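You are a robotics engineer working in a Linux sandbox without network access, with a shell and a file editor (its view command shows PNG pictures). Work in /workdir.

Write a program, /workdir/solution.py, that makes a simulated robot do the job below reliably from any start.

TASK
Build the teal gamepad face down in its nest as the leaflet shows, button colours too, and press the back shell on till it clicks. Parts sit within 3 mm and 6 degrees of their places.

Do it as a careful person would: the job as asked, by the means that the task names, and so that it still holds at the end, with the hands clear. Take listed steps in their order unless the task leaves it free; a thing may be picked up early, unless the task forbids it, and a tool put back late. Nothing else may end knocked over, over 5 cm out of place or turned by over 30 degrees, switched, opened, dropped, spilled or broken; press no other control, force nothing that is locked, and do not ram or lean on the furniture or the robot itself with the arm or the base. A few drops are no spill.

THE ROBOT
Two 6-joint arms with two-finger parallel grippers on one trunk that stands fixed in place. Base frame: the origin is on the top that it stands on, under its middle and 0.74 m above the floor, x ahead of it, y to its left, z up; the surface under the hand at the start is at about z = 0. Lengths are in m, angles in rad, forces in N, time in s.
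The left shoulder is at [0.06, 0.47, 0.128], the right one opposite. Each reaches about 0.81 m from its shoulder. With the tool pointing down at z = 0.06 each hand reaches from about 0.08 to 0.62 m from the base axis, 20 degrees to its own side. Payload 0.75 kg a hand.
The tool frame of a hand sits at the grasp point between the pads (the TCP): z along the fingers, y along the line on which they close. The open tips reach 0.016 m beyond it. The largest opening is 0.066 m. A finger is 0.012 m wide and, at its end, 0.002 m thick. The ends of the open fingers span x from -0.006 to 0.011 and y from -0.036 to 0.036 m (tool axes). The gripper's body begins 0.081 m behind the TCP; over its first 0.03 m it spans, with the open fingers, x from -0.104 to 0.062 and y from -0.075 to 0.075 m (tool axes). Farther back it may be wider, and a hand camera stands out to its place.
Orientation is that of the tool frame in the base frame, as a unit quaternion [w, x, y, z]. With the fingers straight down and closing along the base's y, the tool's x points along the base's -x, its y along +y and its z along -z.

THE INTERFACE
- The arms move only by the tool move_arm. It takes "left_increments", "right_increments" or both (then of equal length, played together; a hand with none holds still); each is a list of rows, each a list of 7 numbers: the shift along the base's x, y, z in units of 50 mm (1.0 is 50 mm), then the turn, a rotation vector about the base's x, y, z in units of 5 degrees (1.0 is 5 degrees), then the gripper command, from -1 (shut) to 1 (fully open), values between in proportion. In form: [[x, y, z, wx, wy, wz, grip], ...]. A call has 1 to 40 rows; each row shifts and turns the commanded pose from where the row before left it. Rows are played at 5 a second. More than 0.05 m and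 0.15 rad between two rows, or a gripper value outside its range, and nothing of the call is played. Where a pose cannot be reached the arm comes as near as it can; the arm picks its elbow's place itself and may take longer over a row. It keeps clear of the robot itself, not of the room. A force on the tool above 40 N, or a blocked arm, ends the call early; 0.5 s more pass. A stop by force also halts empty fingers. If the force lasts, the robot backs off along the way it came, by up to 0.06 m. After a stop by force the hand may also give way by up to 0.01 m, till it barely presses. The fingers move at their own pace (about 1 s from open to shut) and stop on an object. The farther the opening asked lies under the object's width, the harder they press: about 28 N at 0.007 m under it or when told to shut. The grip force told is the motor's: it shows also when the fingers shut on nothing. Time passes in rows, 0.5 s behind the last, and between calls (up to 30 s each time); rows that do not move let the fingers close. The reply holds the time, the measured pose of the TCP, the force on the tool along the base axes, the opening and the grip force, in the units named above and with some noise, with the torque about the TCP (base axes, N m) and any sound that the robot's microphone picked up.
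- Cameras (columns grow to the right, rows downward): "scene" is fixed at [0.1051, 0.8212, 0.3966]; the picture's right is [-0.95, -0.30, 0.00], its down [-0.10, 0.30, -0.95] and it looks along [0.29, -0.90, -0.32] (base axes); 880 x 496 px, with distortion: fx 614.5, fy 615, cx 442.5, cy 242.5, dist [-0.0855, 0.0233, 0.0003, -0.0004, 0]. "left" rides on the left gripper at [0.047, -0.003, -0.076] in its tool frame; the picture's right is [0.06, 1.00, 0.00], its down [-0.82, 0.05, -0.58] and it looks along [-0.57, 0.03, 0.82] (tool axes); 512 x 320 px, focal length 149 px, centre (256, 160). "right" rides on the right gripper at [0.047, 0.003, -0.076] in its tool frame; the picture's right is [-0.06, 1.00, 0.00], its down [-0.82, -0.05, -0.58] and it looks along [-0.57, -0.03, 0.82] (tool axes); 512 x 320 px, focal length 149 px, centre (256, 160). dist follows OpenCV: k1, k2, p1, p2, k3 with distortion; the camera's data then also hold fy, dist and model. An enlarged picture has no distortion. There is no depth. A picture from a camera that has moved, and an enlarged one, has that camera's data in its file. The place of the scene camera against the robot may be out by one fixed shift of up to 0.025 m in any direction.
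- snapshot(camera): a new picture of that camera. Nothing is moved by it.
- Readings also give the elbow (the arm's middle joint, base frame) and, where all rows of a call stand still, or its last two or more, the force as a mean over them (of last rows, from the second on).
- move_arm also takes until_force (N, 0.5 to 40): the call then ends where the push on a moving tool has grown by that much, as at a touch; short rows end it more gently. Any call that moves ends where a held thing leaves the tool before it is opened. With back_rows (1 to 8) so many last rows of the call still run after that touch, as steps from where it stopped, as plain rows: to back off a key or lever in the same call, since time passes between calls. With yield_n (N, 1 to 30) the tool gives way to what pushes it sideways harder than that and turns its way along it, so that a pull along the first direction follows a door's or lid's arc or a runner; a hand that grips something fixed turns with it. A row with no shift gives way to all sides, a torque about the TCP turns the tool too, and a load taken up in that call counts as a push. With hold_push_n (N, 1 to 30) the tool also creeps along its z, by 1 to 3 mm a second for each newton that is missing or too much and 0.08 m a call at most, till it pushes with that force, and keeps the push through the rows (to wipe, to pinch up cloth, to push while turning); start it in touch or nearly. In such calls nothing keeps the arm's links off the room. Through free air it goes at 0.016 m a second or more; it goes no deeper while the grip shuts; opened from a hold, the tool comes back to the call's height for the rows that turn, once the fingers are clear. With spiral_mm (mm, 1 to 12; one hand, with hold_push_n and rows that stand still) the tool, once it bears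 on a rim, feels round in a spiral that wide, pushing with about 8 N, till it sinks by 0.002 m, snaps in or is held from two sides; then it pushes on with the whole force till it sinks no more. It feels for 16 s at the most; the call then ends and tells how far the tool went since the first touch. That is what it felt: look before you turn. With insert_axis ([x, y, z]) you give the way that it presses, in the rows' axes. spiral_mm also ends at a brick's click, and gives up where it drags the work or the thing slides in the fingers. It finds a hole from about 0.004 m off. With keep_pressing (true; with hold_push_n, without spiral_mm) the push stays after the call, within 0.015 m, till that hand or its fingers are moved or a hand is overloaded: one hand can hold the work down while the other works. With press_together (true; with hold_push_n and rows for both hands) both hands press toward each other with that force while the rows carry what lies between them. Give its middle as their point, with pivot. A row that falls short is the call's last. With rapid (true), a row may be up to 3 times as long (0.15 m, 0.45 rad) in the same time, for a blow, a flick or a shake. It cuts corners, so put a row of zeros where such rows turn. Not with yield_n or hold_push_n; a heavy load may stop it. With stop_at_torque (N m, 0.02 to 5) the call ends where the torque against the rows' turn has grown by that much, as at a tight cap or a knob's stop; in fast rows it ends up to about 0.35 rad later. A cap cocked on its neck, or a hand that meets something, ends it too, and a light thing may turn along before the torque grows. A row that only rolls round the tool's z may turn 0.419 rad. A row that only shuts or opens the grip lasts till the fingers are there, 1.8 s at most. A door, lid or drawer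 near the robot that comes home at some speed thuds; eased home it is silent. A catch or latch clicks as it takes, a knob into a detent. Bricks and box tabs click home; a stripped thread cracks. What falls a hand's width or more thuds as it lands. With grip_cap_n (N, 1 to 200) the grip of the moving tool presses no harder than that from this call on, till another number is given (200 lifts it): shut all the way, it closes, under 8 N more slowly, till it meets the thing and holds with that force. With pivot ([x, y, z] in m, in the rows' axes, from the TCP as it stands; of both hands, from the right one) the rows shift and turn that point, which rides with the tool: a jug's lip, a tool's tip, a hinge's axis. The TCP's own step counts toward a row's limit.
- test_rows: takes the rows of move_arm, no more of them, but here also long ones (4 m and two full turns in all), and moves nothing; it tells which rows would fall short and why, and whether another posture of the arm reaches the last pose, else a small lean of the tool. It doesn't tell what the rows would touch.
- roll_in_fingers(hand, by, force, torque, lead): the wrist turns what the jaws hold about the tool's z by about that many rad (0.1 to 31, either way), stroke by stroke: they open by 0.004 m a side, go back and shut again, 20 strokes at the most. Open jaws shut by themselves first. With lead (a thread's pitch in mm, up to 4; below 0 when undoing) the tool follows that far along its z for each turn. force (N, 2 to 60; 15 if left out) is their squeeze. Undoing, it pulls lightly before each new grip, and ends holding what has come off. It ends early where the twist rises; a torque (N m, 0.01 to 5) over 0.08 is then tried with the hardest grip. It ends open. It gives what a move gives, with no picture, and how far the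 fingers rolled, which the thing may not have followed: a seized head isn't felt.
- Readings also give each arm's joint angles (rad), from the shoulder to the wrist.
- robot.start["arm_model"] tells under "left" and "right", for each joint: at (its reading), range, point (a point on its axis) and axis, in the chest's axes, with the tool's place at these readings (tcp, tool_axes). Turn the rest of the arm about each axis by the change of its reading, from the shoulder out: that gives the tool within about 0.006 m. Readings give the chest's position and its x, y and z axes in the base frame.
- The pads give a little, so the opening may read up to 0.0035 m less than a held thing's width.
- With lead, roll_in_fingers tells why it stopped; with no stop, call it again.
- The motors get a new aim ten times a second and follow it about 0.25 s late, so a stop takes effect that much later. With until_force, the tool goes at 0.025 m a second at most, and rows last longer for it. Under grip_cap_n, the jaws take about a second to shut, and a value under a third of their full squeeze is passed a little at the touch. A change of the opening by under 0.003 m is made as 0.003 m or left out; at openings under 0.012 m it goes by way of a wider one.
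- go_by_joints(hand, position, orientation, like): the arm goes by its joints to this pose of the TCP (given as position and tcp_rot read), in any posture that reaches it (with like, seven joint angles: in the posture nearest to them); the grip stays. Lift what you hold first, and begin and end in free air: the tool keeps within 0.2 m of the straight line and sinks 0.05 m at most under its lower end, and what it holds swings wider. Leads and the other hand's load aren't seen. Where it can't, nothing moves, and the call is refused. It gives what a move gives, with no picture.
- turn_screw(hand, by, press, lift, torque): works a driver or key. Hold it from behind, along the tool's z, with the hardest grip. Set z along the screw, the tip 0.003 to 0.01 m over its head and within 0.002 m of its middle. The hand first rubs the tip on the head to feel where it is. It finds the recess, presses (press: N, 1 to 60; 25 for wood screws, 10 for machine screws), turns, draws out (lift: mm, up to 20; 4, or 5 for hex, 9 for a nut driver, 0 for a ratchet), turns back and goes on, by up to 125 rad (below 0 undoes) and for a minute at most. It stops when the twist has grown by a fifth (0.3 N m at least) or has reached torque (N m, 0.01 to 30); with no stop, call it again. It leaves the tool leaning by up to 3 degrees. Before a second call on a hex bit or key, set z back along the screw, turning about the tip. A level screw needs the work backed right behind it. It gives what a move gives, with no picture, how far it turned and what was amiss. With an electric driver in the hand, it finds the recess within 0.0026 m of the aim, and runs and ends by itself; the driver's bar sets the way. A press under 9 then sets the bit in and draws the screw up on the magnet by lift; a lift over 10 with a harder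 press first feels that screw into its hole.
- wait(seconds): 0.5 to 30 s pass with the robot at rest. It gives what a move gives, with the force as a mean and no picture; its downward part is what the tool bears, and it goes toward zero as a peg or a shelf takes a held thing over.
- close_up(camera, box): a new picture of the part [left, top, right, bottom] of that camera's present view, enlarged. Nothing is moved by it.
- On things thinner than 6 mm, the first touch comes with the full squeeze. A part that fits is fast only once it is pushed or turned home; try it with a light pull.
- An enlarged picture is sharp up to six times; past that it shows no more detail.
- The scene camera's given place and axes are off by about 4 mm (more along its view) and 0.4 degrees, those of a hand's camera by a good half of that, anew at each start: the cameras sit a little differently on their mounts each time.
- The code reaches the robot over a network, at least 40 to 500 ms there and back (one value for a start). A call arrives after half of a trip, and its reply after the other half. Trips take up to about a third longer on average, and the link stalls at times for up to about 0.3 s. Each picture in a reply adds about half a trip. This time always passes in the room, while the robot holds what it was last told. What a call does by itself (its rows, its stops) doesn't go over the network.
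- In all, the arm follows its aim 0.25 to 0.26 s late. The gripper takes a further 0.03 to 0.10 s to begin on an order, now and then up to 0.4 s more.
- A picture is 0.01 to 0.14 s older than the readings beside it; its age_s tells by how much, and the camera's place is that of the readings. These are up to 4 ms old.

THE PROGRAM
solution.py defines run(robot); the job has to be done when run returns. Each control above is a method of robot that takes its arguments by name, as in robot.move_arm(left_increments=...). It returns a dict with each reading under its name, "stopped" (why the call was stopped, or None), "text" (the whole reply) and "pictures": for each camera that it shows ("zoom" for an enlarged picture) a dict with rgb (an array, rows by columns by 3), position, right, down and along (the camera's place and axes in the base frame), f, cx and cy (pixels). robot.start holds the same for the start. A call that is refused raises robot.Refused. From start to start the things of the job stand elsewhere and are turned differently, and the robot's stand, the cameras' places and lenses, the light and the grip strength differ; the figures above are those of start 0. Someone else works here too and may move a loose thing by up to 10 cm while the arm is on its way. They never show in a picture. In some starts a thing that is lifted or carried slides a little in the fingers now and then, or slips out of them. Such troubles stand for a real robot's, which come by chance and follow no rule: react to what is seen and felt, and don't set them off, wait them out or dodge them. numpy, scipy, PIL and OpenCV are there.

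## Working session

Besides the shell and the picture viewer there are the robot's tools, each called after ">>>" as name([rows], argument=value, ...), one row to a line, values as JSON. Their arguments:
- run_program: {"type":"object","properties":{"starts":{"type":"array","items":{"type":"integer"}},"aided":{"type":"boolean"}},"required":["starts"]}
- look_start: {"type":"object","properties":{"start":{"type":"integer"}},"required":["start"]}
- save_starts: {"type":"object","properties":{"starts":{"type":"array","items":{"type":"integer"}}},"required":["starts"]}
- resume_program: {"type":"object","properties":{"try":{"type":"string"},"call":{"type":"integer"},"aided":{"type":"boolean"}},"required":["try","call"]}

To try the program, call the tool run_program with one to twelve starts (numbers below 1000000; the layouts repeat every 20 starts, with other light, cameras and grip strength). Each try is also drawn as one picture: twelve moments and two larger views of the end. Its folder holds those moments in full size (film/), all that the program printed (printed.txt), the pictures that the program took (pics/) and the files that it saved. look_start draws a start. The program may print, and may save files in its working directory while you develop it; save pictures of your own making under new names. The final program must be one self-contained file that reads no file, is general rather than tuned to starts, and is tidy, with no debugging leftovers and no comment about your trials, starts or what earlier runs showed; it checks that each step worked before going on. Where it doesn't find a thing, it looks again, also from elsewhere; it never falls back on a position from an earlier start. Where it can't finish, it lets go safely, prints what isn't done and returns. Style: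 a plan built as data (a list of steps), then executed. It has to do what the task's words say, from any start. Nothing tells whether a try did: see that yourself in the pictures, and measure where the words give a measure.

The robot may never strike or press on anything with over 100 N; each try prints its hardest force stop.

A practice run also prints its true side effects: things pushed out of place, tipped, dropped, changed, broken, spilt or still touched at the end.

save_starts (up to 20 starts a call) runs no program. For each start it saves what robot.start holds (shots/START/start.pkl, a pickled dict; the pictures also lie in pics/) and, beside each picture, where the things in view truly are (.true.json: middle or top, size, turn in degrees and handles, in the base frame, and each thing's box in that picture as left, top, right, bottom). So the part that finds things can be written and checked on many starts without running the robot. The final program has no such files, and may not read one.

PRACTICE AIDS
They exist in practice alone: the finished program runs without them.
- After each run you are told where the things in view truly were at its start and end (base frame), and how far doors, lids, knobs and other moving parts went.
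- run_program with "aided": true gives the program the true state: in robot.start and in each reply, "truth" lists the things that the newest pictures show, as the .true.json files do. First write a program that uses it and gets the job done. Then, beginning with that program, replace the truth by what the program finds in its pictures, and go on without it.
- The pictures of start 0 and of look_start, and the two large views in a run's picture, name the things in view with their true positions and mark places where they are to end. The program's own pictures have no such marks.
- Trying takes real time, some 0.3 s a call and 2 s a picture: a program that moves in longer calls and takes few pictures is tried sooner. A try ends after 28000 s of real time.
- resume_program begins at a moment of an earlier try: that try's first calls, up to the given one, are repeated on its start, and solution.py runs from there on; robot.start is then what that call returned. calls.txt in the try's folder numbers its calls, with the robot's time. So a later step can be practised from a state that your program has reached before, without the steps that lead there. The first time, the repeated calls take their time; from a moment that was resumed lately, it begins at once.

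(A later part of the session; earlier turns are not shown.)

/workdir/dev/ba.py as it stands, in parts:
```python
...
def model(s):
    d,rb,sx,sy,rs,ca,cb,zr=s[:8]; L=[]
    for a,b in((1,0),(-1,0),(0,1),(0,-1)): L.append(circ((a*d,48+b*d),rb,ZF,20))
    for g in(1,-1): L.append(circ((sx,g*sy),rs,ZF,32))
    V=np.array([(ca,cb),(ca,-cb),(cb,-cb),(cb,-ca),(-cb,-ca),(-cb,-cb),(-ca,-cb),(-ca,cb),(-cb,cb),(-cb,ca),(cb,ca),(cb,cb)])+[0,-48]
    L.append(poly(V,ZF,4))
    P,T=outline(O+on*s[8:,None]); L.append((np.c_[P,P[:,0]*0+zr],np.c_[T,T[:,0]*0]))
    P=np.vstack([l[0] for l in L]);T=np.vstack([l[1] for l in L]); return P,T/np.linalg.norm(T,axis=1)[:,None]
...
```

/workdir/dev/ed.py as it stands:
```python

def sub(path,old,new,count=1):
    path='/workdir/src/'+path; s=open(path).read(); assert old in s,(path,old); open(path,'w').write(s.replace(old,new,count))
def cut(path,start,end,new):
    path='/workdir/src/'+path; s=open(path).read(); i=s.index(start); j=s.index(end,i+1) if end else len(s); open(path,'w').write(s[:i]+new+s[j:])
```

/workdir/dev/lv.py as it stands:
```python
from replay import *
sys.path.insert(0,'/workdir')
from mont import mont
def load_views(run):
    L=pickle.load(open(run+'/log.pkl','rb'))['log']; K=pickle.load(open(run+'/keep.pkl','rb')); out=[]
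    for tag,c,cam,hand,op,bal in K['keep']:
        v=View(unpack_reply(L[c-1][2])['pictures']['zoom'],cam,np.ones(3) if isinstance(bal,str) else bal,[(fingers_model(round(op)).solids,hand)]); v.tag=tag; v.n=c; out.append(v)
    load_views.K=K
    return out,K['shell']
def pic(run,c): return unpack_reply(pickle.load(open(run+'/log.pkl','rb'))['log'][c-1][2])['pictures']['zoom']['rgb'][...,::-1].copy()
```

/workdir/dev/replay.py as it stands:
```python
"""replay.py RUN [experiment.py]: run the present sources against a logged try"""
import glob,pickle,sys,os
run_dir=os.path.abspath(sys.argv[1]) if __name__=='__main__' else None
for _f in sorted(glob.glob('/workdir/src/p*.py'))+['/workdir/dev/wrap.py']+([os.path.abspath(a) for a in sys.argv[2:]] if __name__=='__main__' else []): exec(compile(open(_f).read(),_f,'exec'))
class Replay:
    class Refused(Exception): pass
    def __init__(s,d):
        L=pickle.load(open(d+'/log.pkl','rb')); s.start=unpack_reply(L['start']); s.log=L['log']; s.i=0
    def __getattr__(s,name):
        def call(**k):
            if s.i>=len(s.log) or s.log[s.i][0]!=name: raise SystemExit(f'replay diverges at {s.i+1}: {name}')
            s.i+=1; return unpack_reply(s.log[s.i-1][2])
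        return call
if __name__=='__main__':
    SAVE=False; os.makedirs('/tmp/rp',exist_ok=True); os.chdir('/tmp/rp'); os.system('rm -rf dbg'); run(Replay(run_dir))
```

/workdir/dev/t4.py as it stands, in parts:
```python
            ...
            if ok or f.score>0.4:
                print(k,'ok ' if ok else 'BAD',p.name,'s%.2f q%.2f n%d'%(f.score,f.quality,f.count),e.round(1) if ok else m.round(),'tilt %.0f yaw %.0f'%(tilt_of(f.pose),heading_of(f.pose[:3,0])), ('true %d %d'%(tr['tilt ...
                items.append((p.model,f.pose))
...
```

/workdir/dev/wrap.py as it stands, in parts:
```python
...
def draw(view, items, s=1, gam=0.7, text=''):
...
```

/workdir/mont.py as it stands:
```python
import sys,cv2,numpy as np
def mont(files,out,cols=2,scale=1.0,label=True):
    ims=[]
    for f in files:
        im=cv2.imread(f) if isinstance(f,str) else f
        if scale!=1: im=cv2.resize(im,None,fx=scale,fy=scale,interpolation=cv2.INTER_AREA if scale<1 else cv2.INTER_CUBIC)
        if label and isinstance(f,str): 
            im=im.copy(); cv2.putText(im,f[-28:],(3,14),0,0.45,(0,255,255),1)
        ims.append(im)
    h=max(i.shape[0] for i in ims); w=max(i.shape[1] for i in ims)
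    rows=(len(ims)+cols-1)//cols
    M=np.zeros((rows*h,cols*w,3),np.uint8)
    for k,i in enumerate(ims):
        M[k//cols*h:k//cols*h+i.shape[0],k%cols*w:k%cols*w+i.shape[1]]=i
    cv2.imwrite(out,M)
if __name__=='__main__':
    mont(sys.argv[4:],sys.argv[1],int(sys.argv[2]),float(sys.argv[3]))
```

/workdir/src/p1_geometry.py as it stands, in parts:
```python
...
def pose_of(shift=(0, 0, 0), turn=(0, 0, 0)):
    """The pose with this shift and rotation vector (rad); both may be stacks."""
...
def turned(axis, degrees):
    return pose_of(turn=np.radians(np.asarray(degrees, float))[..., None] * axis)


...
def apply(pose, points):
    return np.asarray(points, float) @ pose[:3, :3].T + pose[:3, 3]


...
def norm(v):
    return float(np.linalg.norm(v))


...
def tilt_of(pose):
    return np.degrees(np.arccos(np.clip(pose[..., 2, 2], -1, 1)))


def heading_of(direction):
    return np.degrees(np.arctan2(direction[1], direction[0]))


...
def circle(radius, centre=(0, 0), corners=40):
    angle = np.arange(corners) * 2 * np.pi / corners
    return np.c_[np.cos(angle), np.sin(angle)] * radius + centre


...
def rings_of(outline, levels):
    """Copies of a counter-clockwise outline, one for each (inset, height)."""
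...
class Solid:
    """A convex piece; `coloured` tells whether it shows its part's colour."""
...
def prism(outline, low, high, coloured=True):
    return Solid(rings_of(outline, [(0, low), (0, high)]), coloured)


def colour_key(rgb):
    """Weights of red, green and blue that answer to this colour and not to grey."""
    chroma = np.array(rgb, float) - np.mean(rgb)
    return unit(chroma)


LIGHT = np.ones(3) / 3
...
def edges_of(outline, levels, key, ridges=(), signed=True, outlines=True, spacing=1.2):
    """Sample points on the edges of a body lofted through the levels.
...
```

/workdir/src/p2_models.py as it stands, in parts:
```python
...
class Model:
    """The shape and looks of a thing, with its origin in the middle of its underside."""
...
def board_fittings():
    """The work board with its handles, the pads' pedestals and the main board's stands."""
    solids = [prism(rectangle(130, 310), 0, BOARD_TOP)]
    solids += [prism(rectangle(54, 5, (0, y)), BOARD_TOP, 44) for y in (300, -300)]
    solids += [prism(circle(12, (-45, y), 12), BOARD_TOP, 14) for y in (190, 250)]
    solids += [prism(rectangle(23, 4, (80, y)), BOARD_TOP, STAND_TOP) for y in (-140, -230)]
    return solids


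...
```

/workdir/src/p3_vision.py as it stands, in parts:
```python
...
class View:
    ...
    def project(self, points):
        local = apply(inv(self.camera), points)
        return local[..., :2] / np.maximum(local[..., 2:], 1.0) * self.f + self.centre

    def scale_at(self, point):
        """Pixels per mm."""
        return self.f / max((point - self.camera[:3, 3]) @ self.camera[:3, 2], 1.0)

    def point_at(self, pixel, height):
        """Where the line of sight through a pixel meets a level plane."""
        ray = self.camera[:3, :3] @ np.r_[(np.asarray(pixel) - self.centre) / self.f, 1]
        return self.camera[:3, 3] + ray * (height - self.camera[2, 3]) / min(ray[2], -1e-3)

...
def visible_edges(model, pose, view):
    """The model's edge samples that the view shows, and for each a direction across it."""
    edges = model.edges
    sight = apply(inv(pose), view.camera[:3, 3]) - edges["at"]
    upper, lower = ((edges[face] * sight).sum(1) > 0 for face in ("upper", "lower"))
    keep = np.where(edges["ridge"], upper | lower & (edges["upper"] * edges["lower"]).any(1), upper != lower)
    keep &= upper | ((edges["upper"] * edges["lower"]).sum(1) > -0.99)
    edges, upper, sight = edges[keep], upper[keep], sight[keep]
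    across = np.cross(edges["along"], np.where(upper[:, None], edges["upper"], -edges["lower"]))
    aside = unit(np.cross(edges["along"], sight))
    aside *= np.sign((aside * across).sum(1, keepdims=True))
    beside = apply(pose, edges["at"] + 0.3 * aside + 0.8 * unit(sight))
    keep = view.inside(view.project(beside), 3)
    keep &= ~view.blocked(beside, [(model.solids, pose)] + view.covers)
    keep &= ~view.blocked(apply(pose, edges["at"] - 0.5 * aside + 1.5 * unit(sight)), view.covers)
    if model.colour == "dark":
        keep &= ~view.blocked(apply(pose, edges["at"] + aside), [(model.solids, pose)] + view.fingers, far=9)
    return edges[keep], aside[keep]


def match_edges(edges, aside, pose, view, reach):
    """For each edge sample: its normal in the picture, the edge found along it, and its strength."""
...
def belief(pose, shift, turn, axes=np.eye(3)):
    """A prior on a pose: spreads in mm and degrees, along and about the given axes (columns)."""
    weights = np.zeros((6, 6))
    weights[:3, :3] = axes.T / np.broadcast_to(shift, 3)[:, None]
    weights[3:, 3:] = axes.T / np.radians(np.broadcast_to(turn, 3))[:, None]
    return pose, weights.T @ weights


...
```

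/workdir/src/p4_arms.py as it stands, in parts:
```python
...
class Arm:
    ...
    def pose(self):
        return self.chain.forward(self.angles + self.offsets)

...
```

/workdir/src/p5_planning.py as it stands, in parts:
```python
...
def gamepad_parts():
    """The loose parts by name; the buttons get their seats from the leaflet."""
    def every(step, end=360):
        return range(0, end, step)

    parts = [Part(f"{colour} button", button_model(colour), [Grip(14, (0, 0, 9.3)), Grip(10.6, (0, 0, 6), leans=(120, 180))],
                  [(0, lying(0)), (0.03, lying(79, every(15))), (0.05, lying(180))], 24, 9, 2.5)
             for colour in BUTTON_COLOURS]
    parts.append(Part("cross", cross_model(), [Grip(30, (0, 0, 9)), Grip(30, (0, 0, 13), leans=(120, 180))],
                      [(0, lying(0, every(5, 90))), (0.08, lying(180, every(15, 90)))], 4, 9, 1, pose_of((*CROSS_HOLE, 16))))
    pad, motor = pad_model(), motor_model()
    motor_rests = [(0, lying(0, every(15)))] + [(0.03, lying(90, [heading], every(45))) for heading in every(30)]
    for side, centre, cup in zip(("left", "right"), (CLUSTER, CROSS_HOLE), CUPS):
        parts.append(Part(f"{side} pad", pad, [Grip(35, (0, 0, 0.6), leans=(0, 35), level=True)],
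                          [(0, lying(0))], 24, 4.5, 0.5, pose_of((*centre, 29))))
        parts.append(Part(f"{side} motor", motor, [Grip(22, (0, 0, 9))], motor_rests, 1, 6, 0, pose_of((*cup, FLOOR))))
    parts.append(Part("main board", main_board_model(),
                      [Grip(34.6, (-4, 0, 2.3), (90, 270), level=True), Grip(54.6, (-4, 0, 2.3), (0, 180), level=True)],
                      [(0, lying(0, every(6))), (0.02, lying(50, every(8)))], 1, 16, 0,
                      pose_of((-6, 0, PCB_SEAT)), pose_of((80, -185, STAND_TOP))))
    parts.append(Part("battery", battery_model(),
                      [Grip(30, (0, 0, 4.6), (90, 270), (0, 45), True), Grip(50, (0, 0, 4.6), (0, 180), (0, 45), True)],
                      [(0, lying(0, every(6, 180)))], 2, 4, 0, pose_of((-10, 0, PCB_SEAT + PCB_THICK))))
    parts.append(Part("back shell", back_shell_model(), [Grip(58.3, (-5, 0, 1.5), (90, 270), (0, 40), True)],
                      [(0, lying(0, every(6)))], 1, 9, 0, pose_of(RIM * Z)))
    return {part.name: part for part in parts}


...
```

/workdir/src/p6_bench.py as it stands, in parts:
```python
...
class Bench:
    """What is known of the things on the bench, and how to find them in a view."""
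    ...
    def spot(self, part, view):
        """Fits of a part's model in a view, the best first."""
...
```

View /workdir/v/a.png

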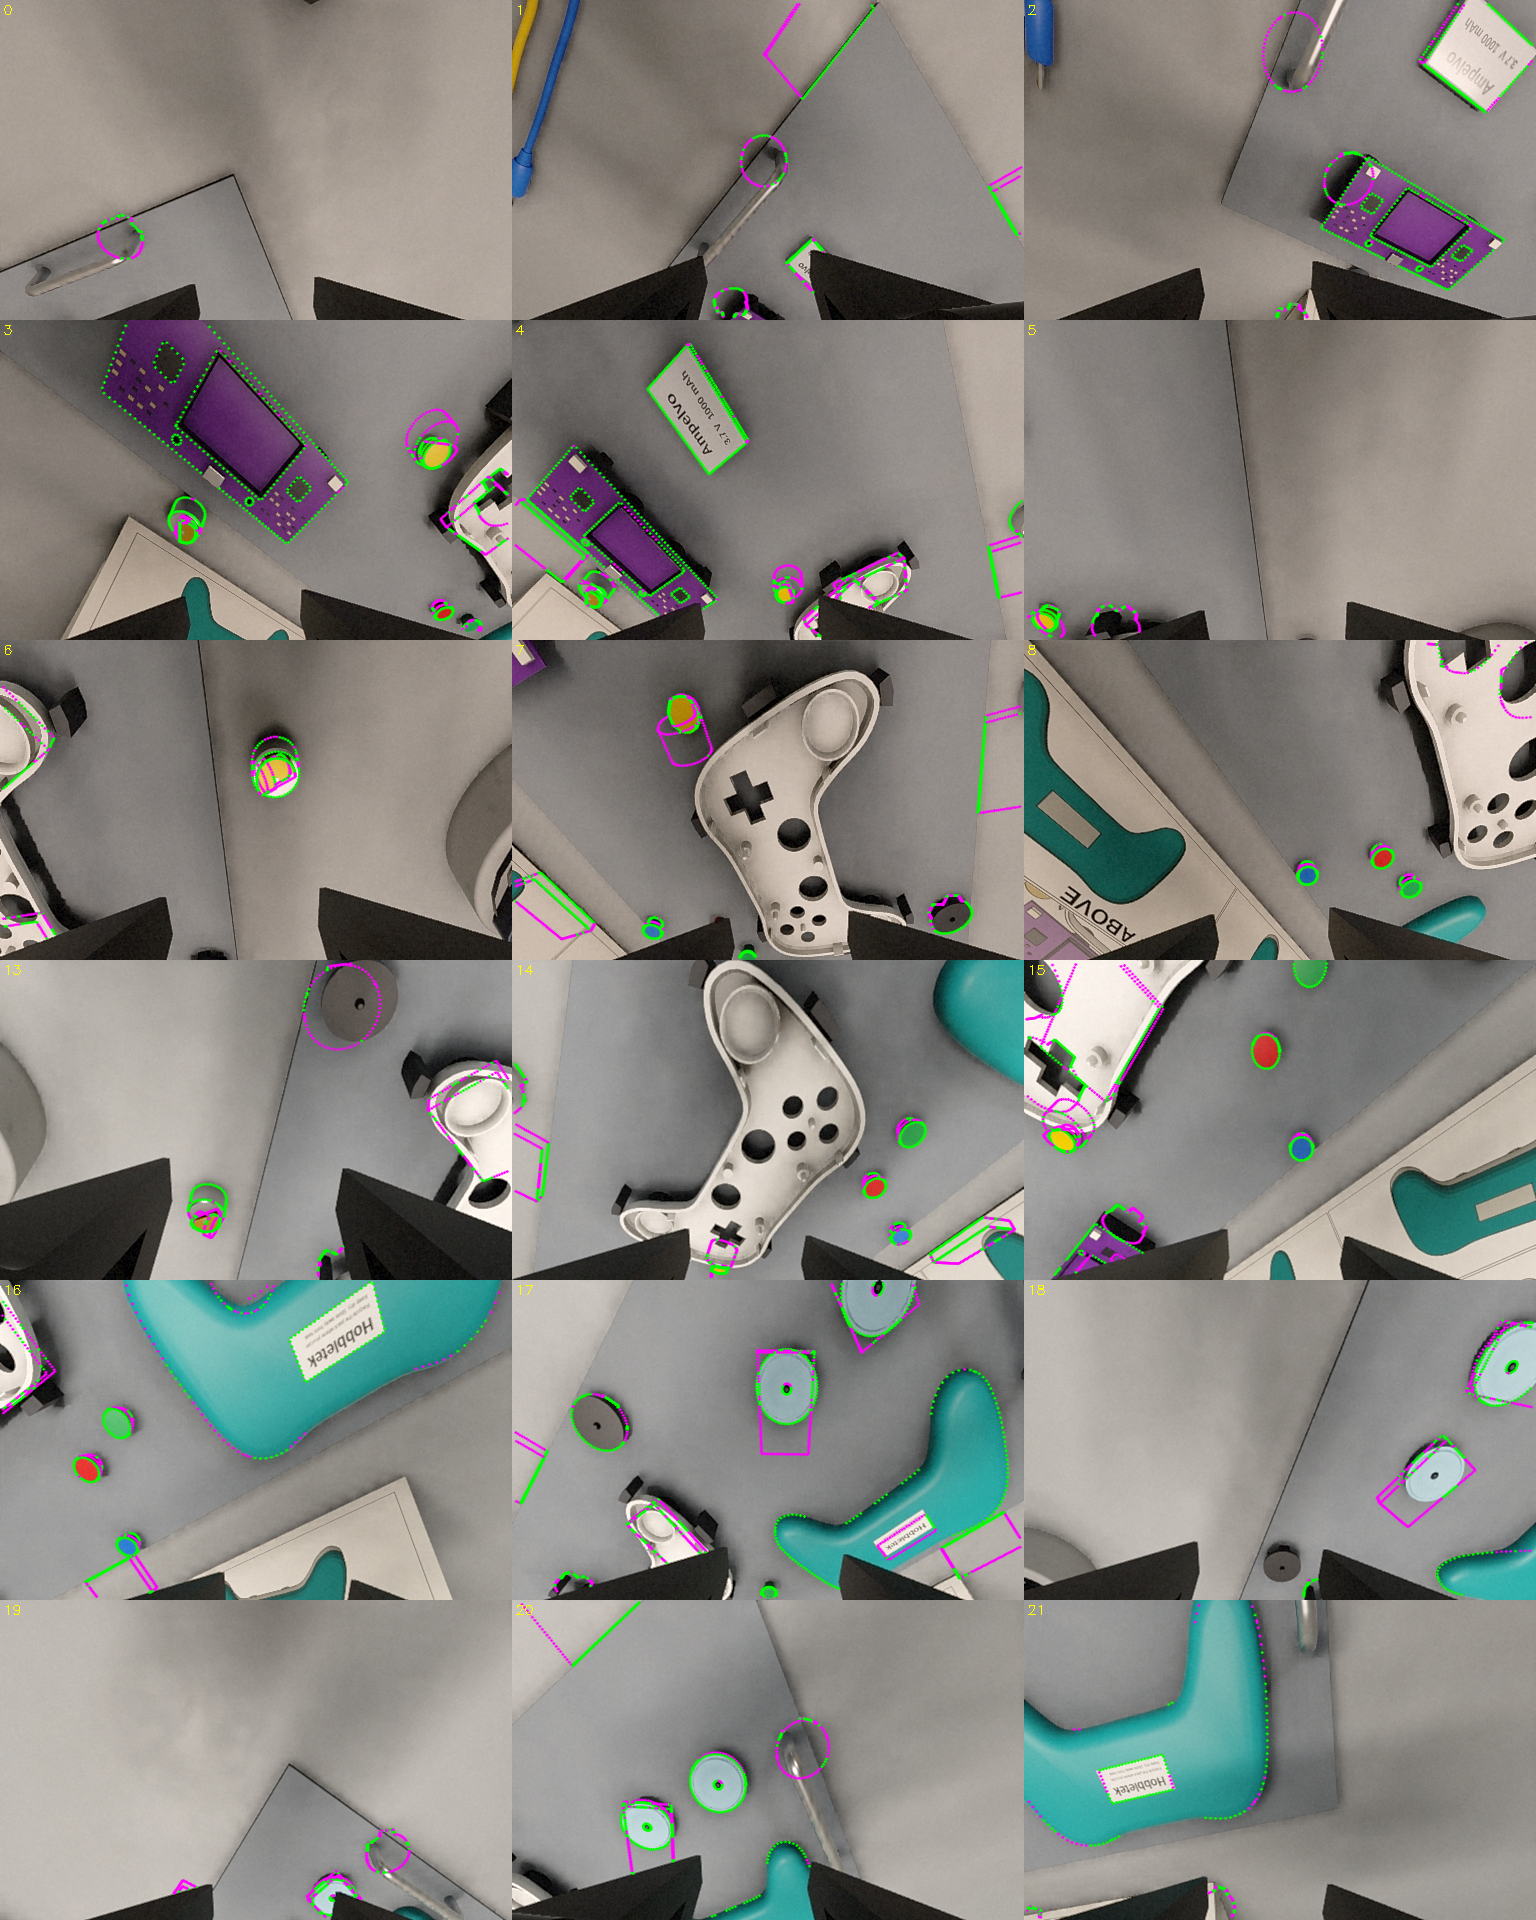

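```bash
cd /workdir; rm -f v/a.png; cat > /tmp/a.py <<'E'
import sys; sys.path.insert(0,'/workdir/dev')
from lv import *
ims=[]
for s in (0,1):
    r='/workdir/runs/014_start%d'%s; L=pickle.load(open(r+'/log.pkl','rb'))['log']
    cs=[k+1 for k,l in enumerate(L) if l[0]=='close_up' and k>32][:3]
    ims+=[pic(r,c) for c in cs]
mont(ims,'/workdir/v/a.png',3,0.7)
E
python3 /tmp/a.py
```

```text
(no output)
```

View /workdir/v/a.png

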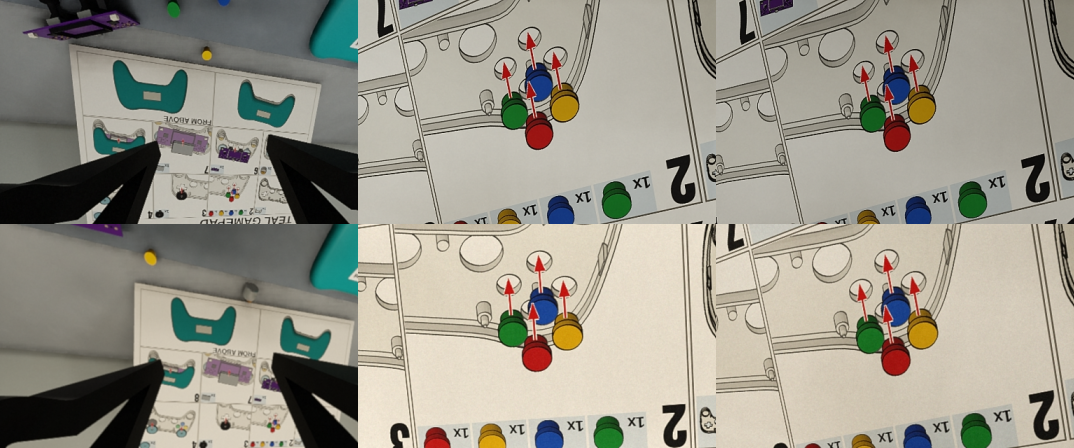

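```bash
cd /workdir; cat > dev/t5.py <<'E'
import sys; sys.path.insert(0,'/workdir/dev')
from lv import *
os.system('rm -f /workdir/v/a.png')
key=sys.argv[1]; runs=sys.argv[2].split(','); lim=int(sys.argv[3]) if len(sys.argv)>3 else 12
NAMES={'motor':'left motor','contact':'left pad','cross':'cross','main':'main board','battery':'battery','back':'back shell'}
ims=[]
for r in runs:
    V,shell=load_views('/workdir/runs/014_start'+r); K=load_views.K
    B=Bench(); B.shell=shell; B.leaflet=K['leaflet']
    for v in V:
        if key not in v.tag: continue
        p=B.parts[v.tag.replace(' pad','') if 'button' in v.tag else [n for k,n in NAMES.items() if k in v.tag][0]]
        t=time.time(); F=B.spot(p,v); t=time.time()-t
        tr=min([t_ for t_ in K['truth'] if t_['name']==v.tag],key=lambda t_:norm(v.project(np.array(t_['centre'])*1000)-v.size/2))
        if not F: print(r,v.n,v.tag,'NONE'); ims.append(draw(v,[],text=f'{r} {v.n}')); continue
        f=F[0]; m=apply(f.pose,p.model.middle); e=m-np.array(tr['centre'])*1000-(shell[:3,3]-np.array([t_ for t_ in K['truth'] if 'work' in t_['name']][0]['centre'])*1000)*(X+Y)
        print(r,v.n,v.tag[:12],'s%.2f q%.2f n%d'%(f.score,f.quality,f.count),e.round(1),'tilt %.0f yaw %.0f'%(tilt_of(f.pose),heading_of(f.pose[:3,0])),'true %d %d'%(tr['tilt'],tr['yaw']),'%.1fs'%t,['%.2f'%g.score for g in F[1:]])
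        ims.append(draw(v,[(p.model,f.pose)],text=f'{r} {v.n}'))
if lim:
    crop=int(sys.argv[4]) if len(sys.argv)>4 else 80
    mont([i[:,crop:512-crop] for i in ims[:lim]],'/workdir/v/a.png',3 if crop<60 else 4,1)
E
python3 dev/t5.py button 7,0 12
```

```text
7 42 yellow pad b s0.91 q0.87 n82 [-0.2 -0.2  0.4] tilt 1 yaw -10 true 0 131 0.1s []
7 44 yellow pad b s0.94 q0.95 n98 [-1.4  2.2 -1. ] tilt 1 yaw -4 true 0 131 0.1s []
7 46 yellow pad b s0.88 q0.85 n96 [-1.  -0.7 -0.1] tilt 1 yaw -2 true 0 131 0.1s []
7 54 blue pad but s0.77 q0.70 n64 [-3.5  0.2  2.4] tilt 82 yaw 44 true 79 -49 0.1s []
7 56 blue pad but s0.85 q0.95 n65 [-8.4  5.6  5.8] tilt 82 yaw 3 true 79 -49 0.2s []
7 58 blue pad but s0.79 q0.85 n65 [-3.2 -1.8  2. ] tilt 82 yaw 13 true 79 -49 0.1s []
7 60 green pad bu s0.74 q0.62 n83 [-0.6  0.4 -1.6] tilt 2 yaw 11 true 0 1 0.1s []
7 62 green pad bu s0.83 q0.77 n99 [-1.7  1.4 -1.5] tilt 1 yaw 21 true 0 1 0.1s []
7 64 green pad bu s0.71 q0.63 n96 [-1.2 -0.1 -1.4] tilt 1 yaw 2 true 0 1 0.1s []
7 79 red pad butt s0.90 q0.85 n81 [-0.3 -1.6 -2.6] tilt 3 yaw 3 true 0 -128 0.1s []
7 81 red pad butt s0.89 q0.89 n104 [-2.4  0.7 -0.9] tilt 1 yaw 4 true 0 -128 0.2s []
7 83 red pad butt s0.88 q0.87 n96 [-2.4 -2.5 -1.1] tilt 1 yaw -2 true 0 -128 0.2s []
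0 54 red pad butt s0.84 q0.78 n88 [ 0.1 -1.3  0.5] tilt 1 yaw -1 true 0 118 0.1s []
0 56 red pad butt s0.94 q0.95 n104 [-1.1  1.8 -0.9] tilt 0 yaw -5 true 0 118 0.1s []
0 58 red pad butt s0.88 q0.85 n97 [-0.1 -1.  -0.4] tilt 0 yaw -2 true 0 118 0.1s []
0 72 green pad bu s0.72 q0.61 n86 [-0.9  0.3 -2.1] tilt 1 yaw 5 true 0 86 0.1s []
0 74 green pad bu s0.67 q0.61 n99 [-0.4  1.4 -3.2] tilt 1 yaw 11 true 0 86 0.1s []
0 76 green pad bu s0.71 q0.65 n96 [-1.2 -0.4 -2.3] tilt 1 yaw 2 true 0 86 0.1s []
0 78 yellow pad b s0.82 q0.86 n95 [-2.4 -0.4 -1.6] tilt 0 yaw -9 true 0 95 0.2s []
0 80 yellow pad b s0.94 q0.96 n99 [-2.9  1.1 -1.9] tilt 1 yaw 21 true 0 95 0.2s []
0 82 yellow pad b s0.91 q0.93 n98 [-2.2 -0.3 -2. ] tilt 1 yaw 1 true 0 95 0.2s []
0 84 blue pad but s0.74 q0.67 n88 [-2.2 -0.5 -0.6] tilt 0 yaw 0 true 0 29 0.1s []
0 87 blue pad but s0.96 q0.97 n104 [-3.1  2.5 -2.4] tilt 0 yaw -0 true 0 29 0.1s []
0 90 blue pad but s0.78 q0.73 n104 [-2.8 -0.7 -1.4] tilt 0 yaw 13 true 0 29 0.1s []
```

View /workdir/v/a.png

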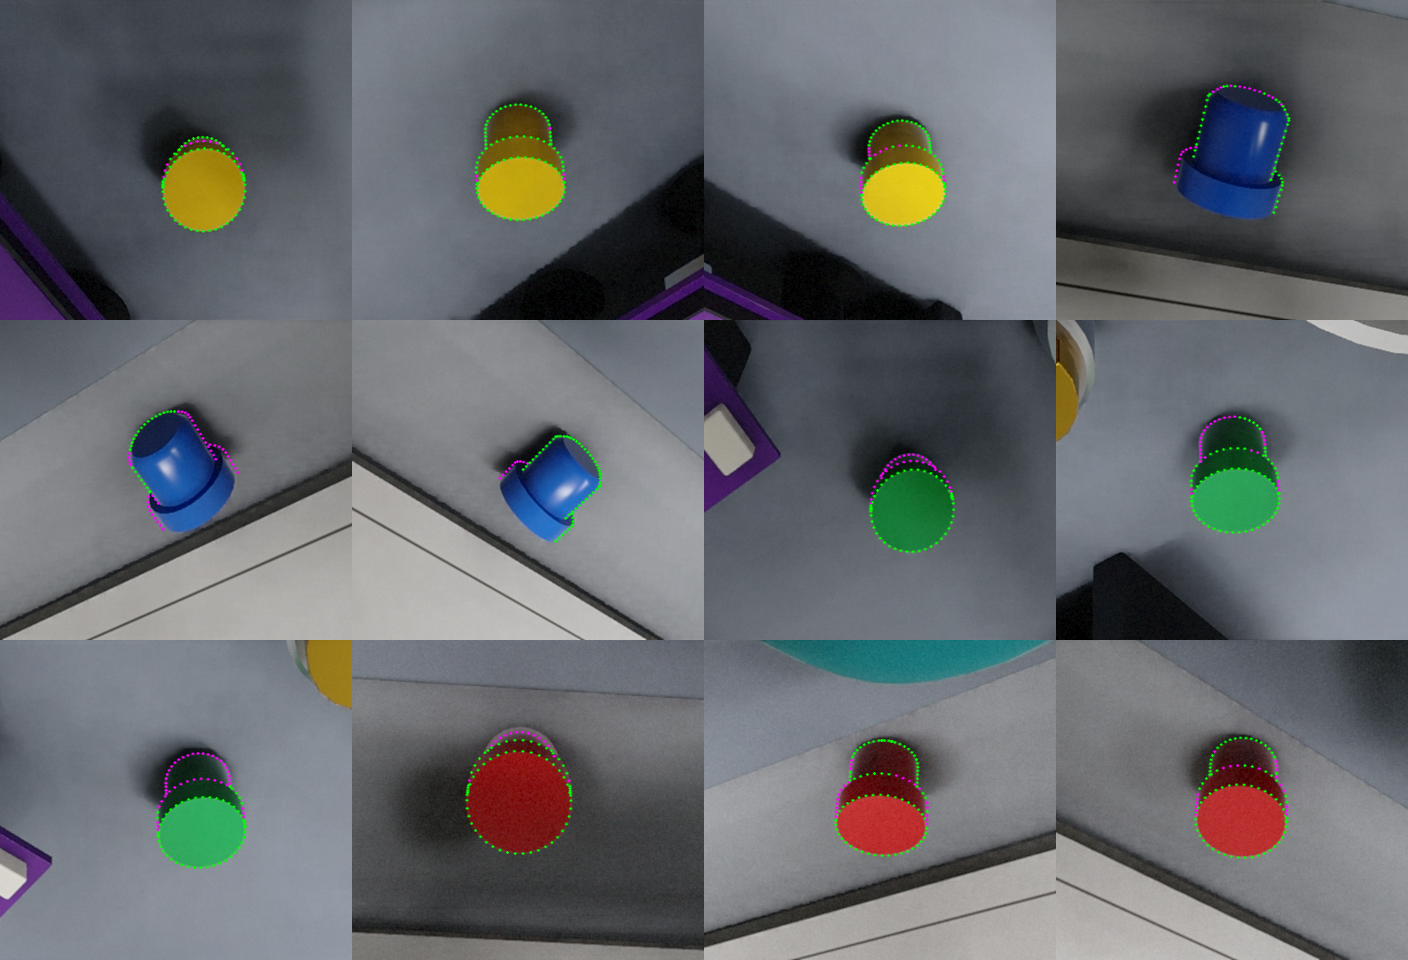

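```bash
cd /workdir; python3 - <<'E'
import sys; sys.path.insert(0,'/workdir/dev')
from ed import *
sub('p3_vision.py','''upper | lower & (edges["upper"] * edges["lower"]).any(1), upper != lower)''','''upper | lower, upper != lower)''')
E
python3 dev/t5.py blue 7 0; python3 dev/t5.py motor 1,7,0 12
```

```text
7 54 blue pad but s0.79 q0.69 n83 [-2.1  0.9 -0.8] tilt 80 yaw -9 true 79 -49 0.1s []
7 56 blue pad but s0.88 q0.88 n83 [-2.1  1.4 -1.8] tilt 80 yaw -22 true 79 -49 0.2s []
7 58 blue pad but s0.81 q0.84 n83 [-1.7  0.3 -0.9] tilt 80 yaw -23 true 79 -49 0.1s []
1 48 upright rumb s0.73 q0.53 n156 [-3.1  2.5 -1.9] tilt 1 yaw 94 true 0 6 0.7s []
1 50 upright rumb s0.83 q0.75 n161 [-3.7  2.8 -0.7] tilt 1 yaw 95 true 0 6 0.6s []
1 52 upright rumb s0.82 q0.67 n154 [-1.9  4.1 -3.3] tilt 2 yaw 95 true 0 6 0.7s []
1 78 upright rumb s0.80 q0.83 n109 [-1.  -2.6 -4.6] tilt 94 yaw 88 true 90 -94 0.6s []
1 80 upright rumble motor NONE
1 82 upright rumb s0.56 q0.29 n92 [-2.2  0.2 -3.8] tilt 94 yaw -62 true 90 -94 0.6s []
7 48 upright rumb s0.77 q0.60 n156 [-0.2  1.  -3.9] tilt 1 yaw -13 true 0 -104 0.8s []
7 50 upright rumb s0.86 q0.78 n152 [ 1.4 -0.8 -4.4] tilt 2 yaw -14 true 0 -104 0.8s []
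7 52 upright rumb s0.75 q0.59 n154 [-0.6  0.2 -2.2] tilt 4 yaw -13 true 0 -104 0.8s []
7 66 upright rumb s0.69 q0.55 n157 [-0.1 -0.3 -5.7] tilt 6 yaw 168 true 0 78 0.7s []
7 68 upright rumb s0.58 q0.54 n163 [  2.6  -4.2 -12.4] tilt 4 yaw 169 true 0 78 0.7s []
7 70 upright rumb s0.63 q0.62 n161 [  1.2   1.1 -11.8] tilt 3 yaw 168 true 0 78 0.6s []
0 60 upright rumb s0.68 q0.63 n153 [  2.5   2.4 -11. ] tilt 6 yaw 120 true 0 29 0.6s []
0 62 upright rumb s0.77 q0.62 n164 [ 0.7 -0.6 -1.4] tilt 1 yaw 119 true 0 29 0.6s []
0 64 upright rumb s0.81 q0.67 n158 [ 2.3  1.4 -4.2] tilt 2 yaw 124 true 0 29 0.7s []
0 66 upright rumb s0.79 q0.69 n152 [ 0.6  1.  -5.1] tilt 1 yaw 13 true 0 -80 0.7s []
0 68 upright rumb s0.81 q0.70 n138 [ 0.3  0.3 -4.5] tilt 4 yaw 12 true 0 -80 0.7s []
0 70 upright rumb s0.80 q0.67 n153 [ 1.1  2.  -5.7] tilt 3 yaw 10 true 0 -80 0.7s []
```

View /workdir/v/a.png

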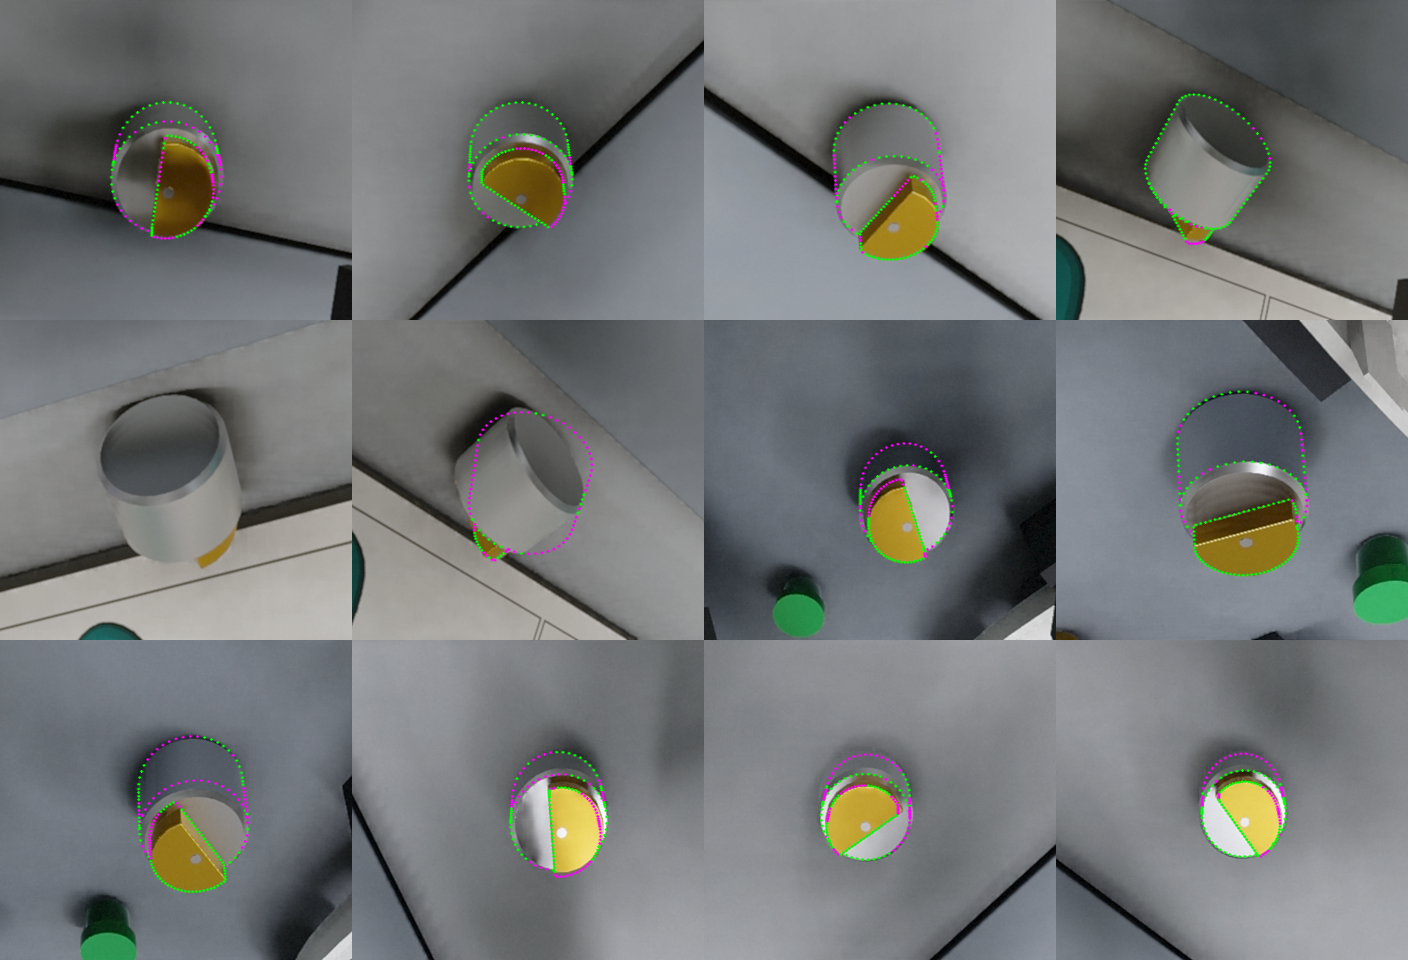

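```bash
cd /workdir; cat > dev/pf.py <<'E'
import sys; sys.path.insert(0,'/workdir/dev')
from lv import *
from scipy.optimize import minimize
import replay
rf=replay._refine
def instances(key,name,zof,runs=('0','1','7'),yaw=90):
    out=[]
    for r in runs:
        V,shell=load_views('/workdir/runs/014_start'+r); K=load_views.K
        B=Bench(); B.shell=shell; B.leaflet=K['leaflet']; p=B.parts[name]
        for v in V:
            if key not in v.tag: continue
            tr=min([t_ for t_ in K['truth'] if t_['name']==v.tag],key=lambda t_:norm(v.project(np.array(t_['centre'])*1000)-v.size/2))
            if tr['tilt']>2: continue
            F=B.spot(p,v)
            if not F: continue
            z=round(tr['foot_top_z'][0]*1000)+zof
            m=apply(F[0].pose,p.model.middle); pl=v.point_at(v.project(m),z+p.model.middle[2])
            T=turned(Z,tr['yaw']+yaw); T=pose_of(pl-apply(T,p.model.middle))@T
            out.append([v,T])
    return out
def soft(model,I,update=False,sig=.15):
    tot=[]
    for it in I:
        v,T=it
        f=rf(model,T,[v],(1,.5),belief(T,(3,3,.02),(.1,.1,2)))
        if update: it[1]=f.pose
        e,a=visible_edges(model,f.pose,v); sc=v.scale_at(apply(f.pose,model.middle))
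        n,t,st=match_edges(e,a,f.pose,v,max(2,.6*sc)); miss=((t-v.project(apply(f.pose,e['at'])))*n).sum(1)/sc
        tot.append((np.minimum(1,2*st)*np.exp(-miss**2/2/sig**2)).mean())
    return np.mean(tot)
def descend(build,x,I,steps=(.4,.2,.1),names=None):
    x=np.array(x,float); best=soft(build(x),I,True)
    for s in steps:
        for rep in range(2):
            for k in range(len(x)):
                for d in (1,-1):
                    ok=False
                    while True:
                        y=x.copy(); y[k]+=d*s; b=soft(build(y),I)
                        if b>best+1e-4: x,best,ok=y,b,True
                        else: break
                    if ok: break
            best=soft(build(x),I,True); print(s,x,round(best,3),flush=True)
    return x
E
cat > /tmp/a.py <<'E'
import sys; sys.path.insert(0,'/workdir/dev')
from pf import *
I=instances('motor','left motor',0); print(len(I))
def build(x):
    R,H,c,r,cut,z0,z1,cb=x
    a=np.arccos(-cut/r); angle=np.linspace(-a,a,21); weight=r*np.c_[np.cos(angle),np.sin(angle)]
    can=[(cb,0),(0,cb),(0,H-c),(c,H)]
    edges=[edges_of(circle(R,corners=48),can,LIGHT,ridges=[2,3],signed=False),edges_of(weight,[(0,z0),(0,z1)],colour_key((190,140,30)),spacing=0.9)]
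    return Model([Solid(rings_of(circle(R,corners=24),can),False),prism(weight,z0,z1)],np.concatenate(edges),(41,14,.5))
x=descend(build,[11,15,1,8.5,1.5,16,21,1],I,(.3,.12))
M=build(x); mont([draw(v,[(M,T)],2)[100:560,280:740] for v,T in I[:6]],'/workdir/v/a.png',3,1)
E
rm -f v/a.png; time python3 /tmp/a.py
```

```text
15
0.3 [11.  15.9  1.   8.5  1.8 16.3 21.   1.3] 0.609
0.3 [11.  15.9  1.   8.5  1.8 16.3 21.   1.3] 0.611
0.12 [11.   15.9   1.    8.62  1.92 16.42 20.76  1.18] 0.644
0.12 [11.   15.9   1.    8.62  2.04 16.54 20.64  1.18] 0.647
real	0m21.133s
user	0m20.844s
sys	0m0.162s
```

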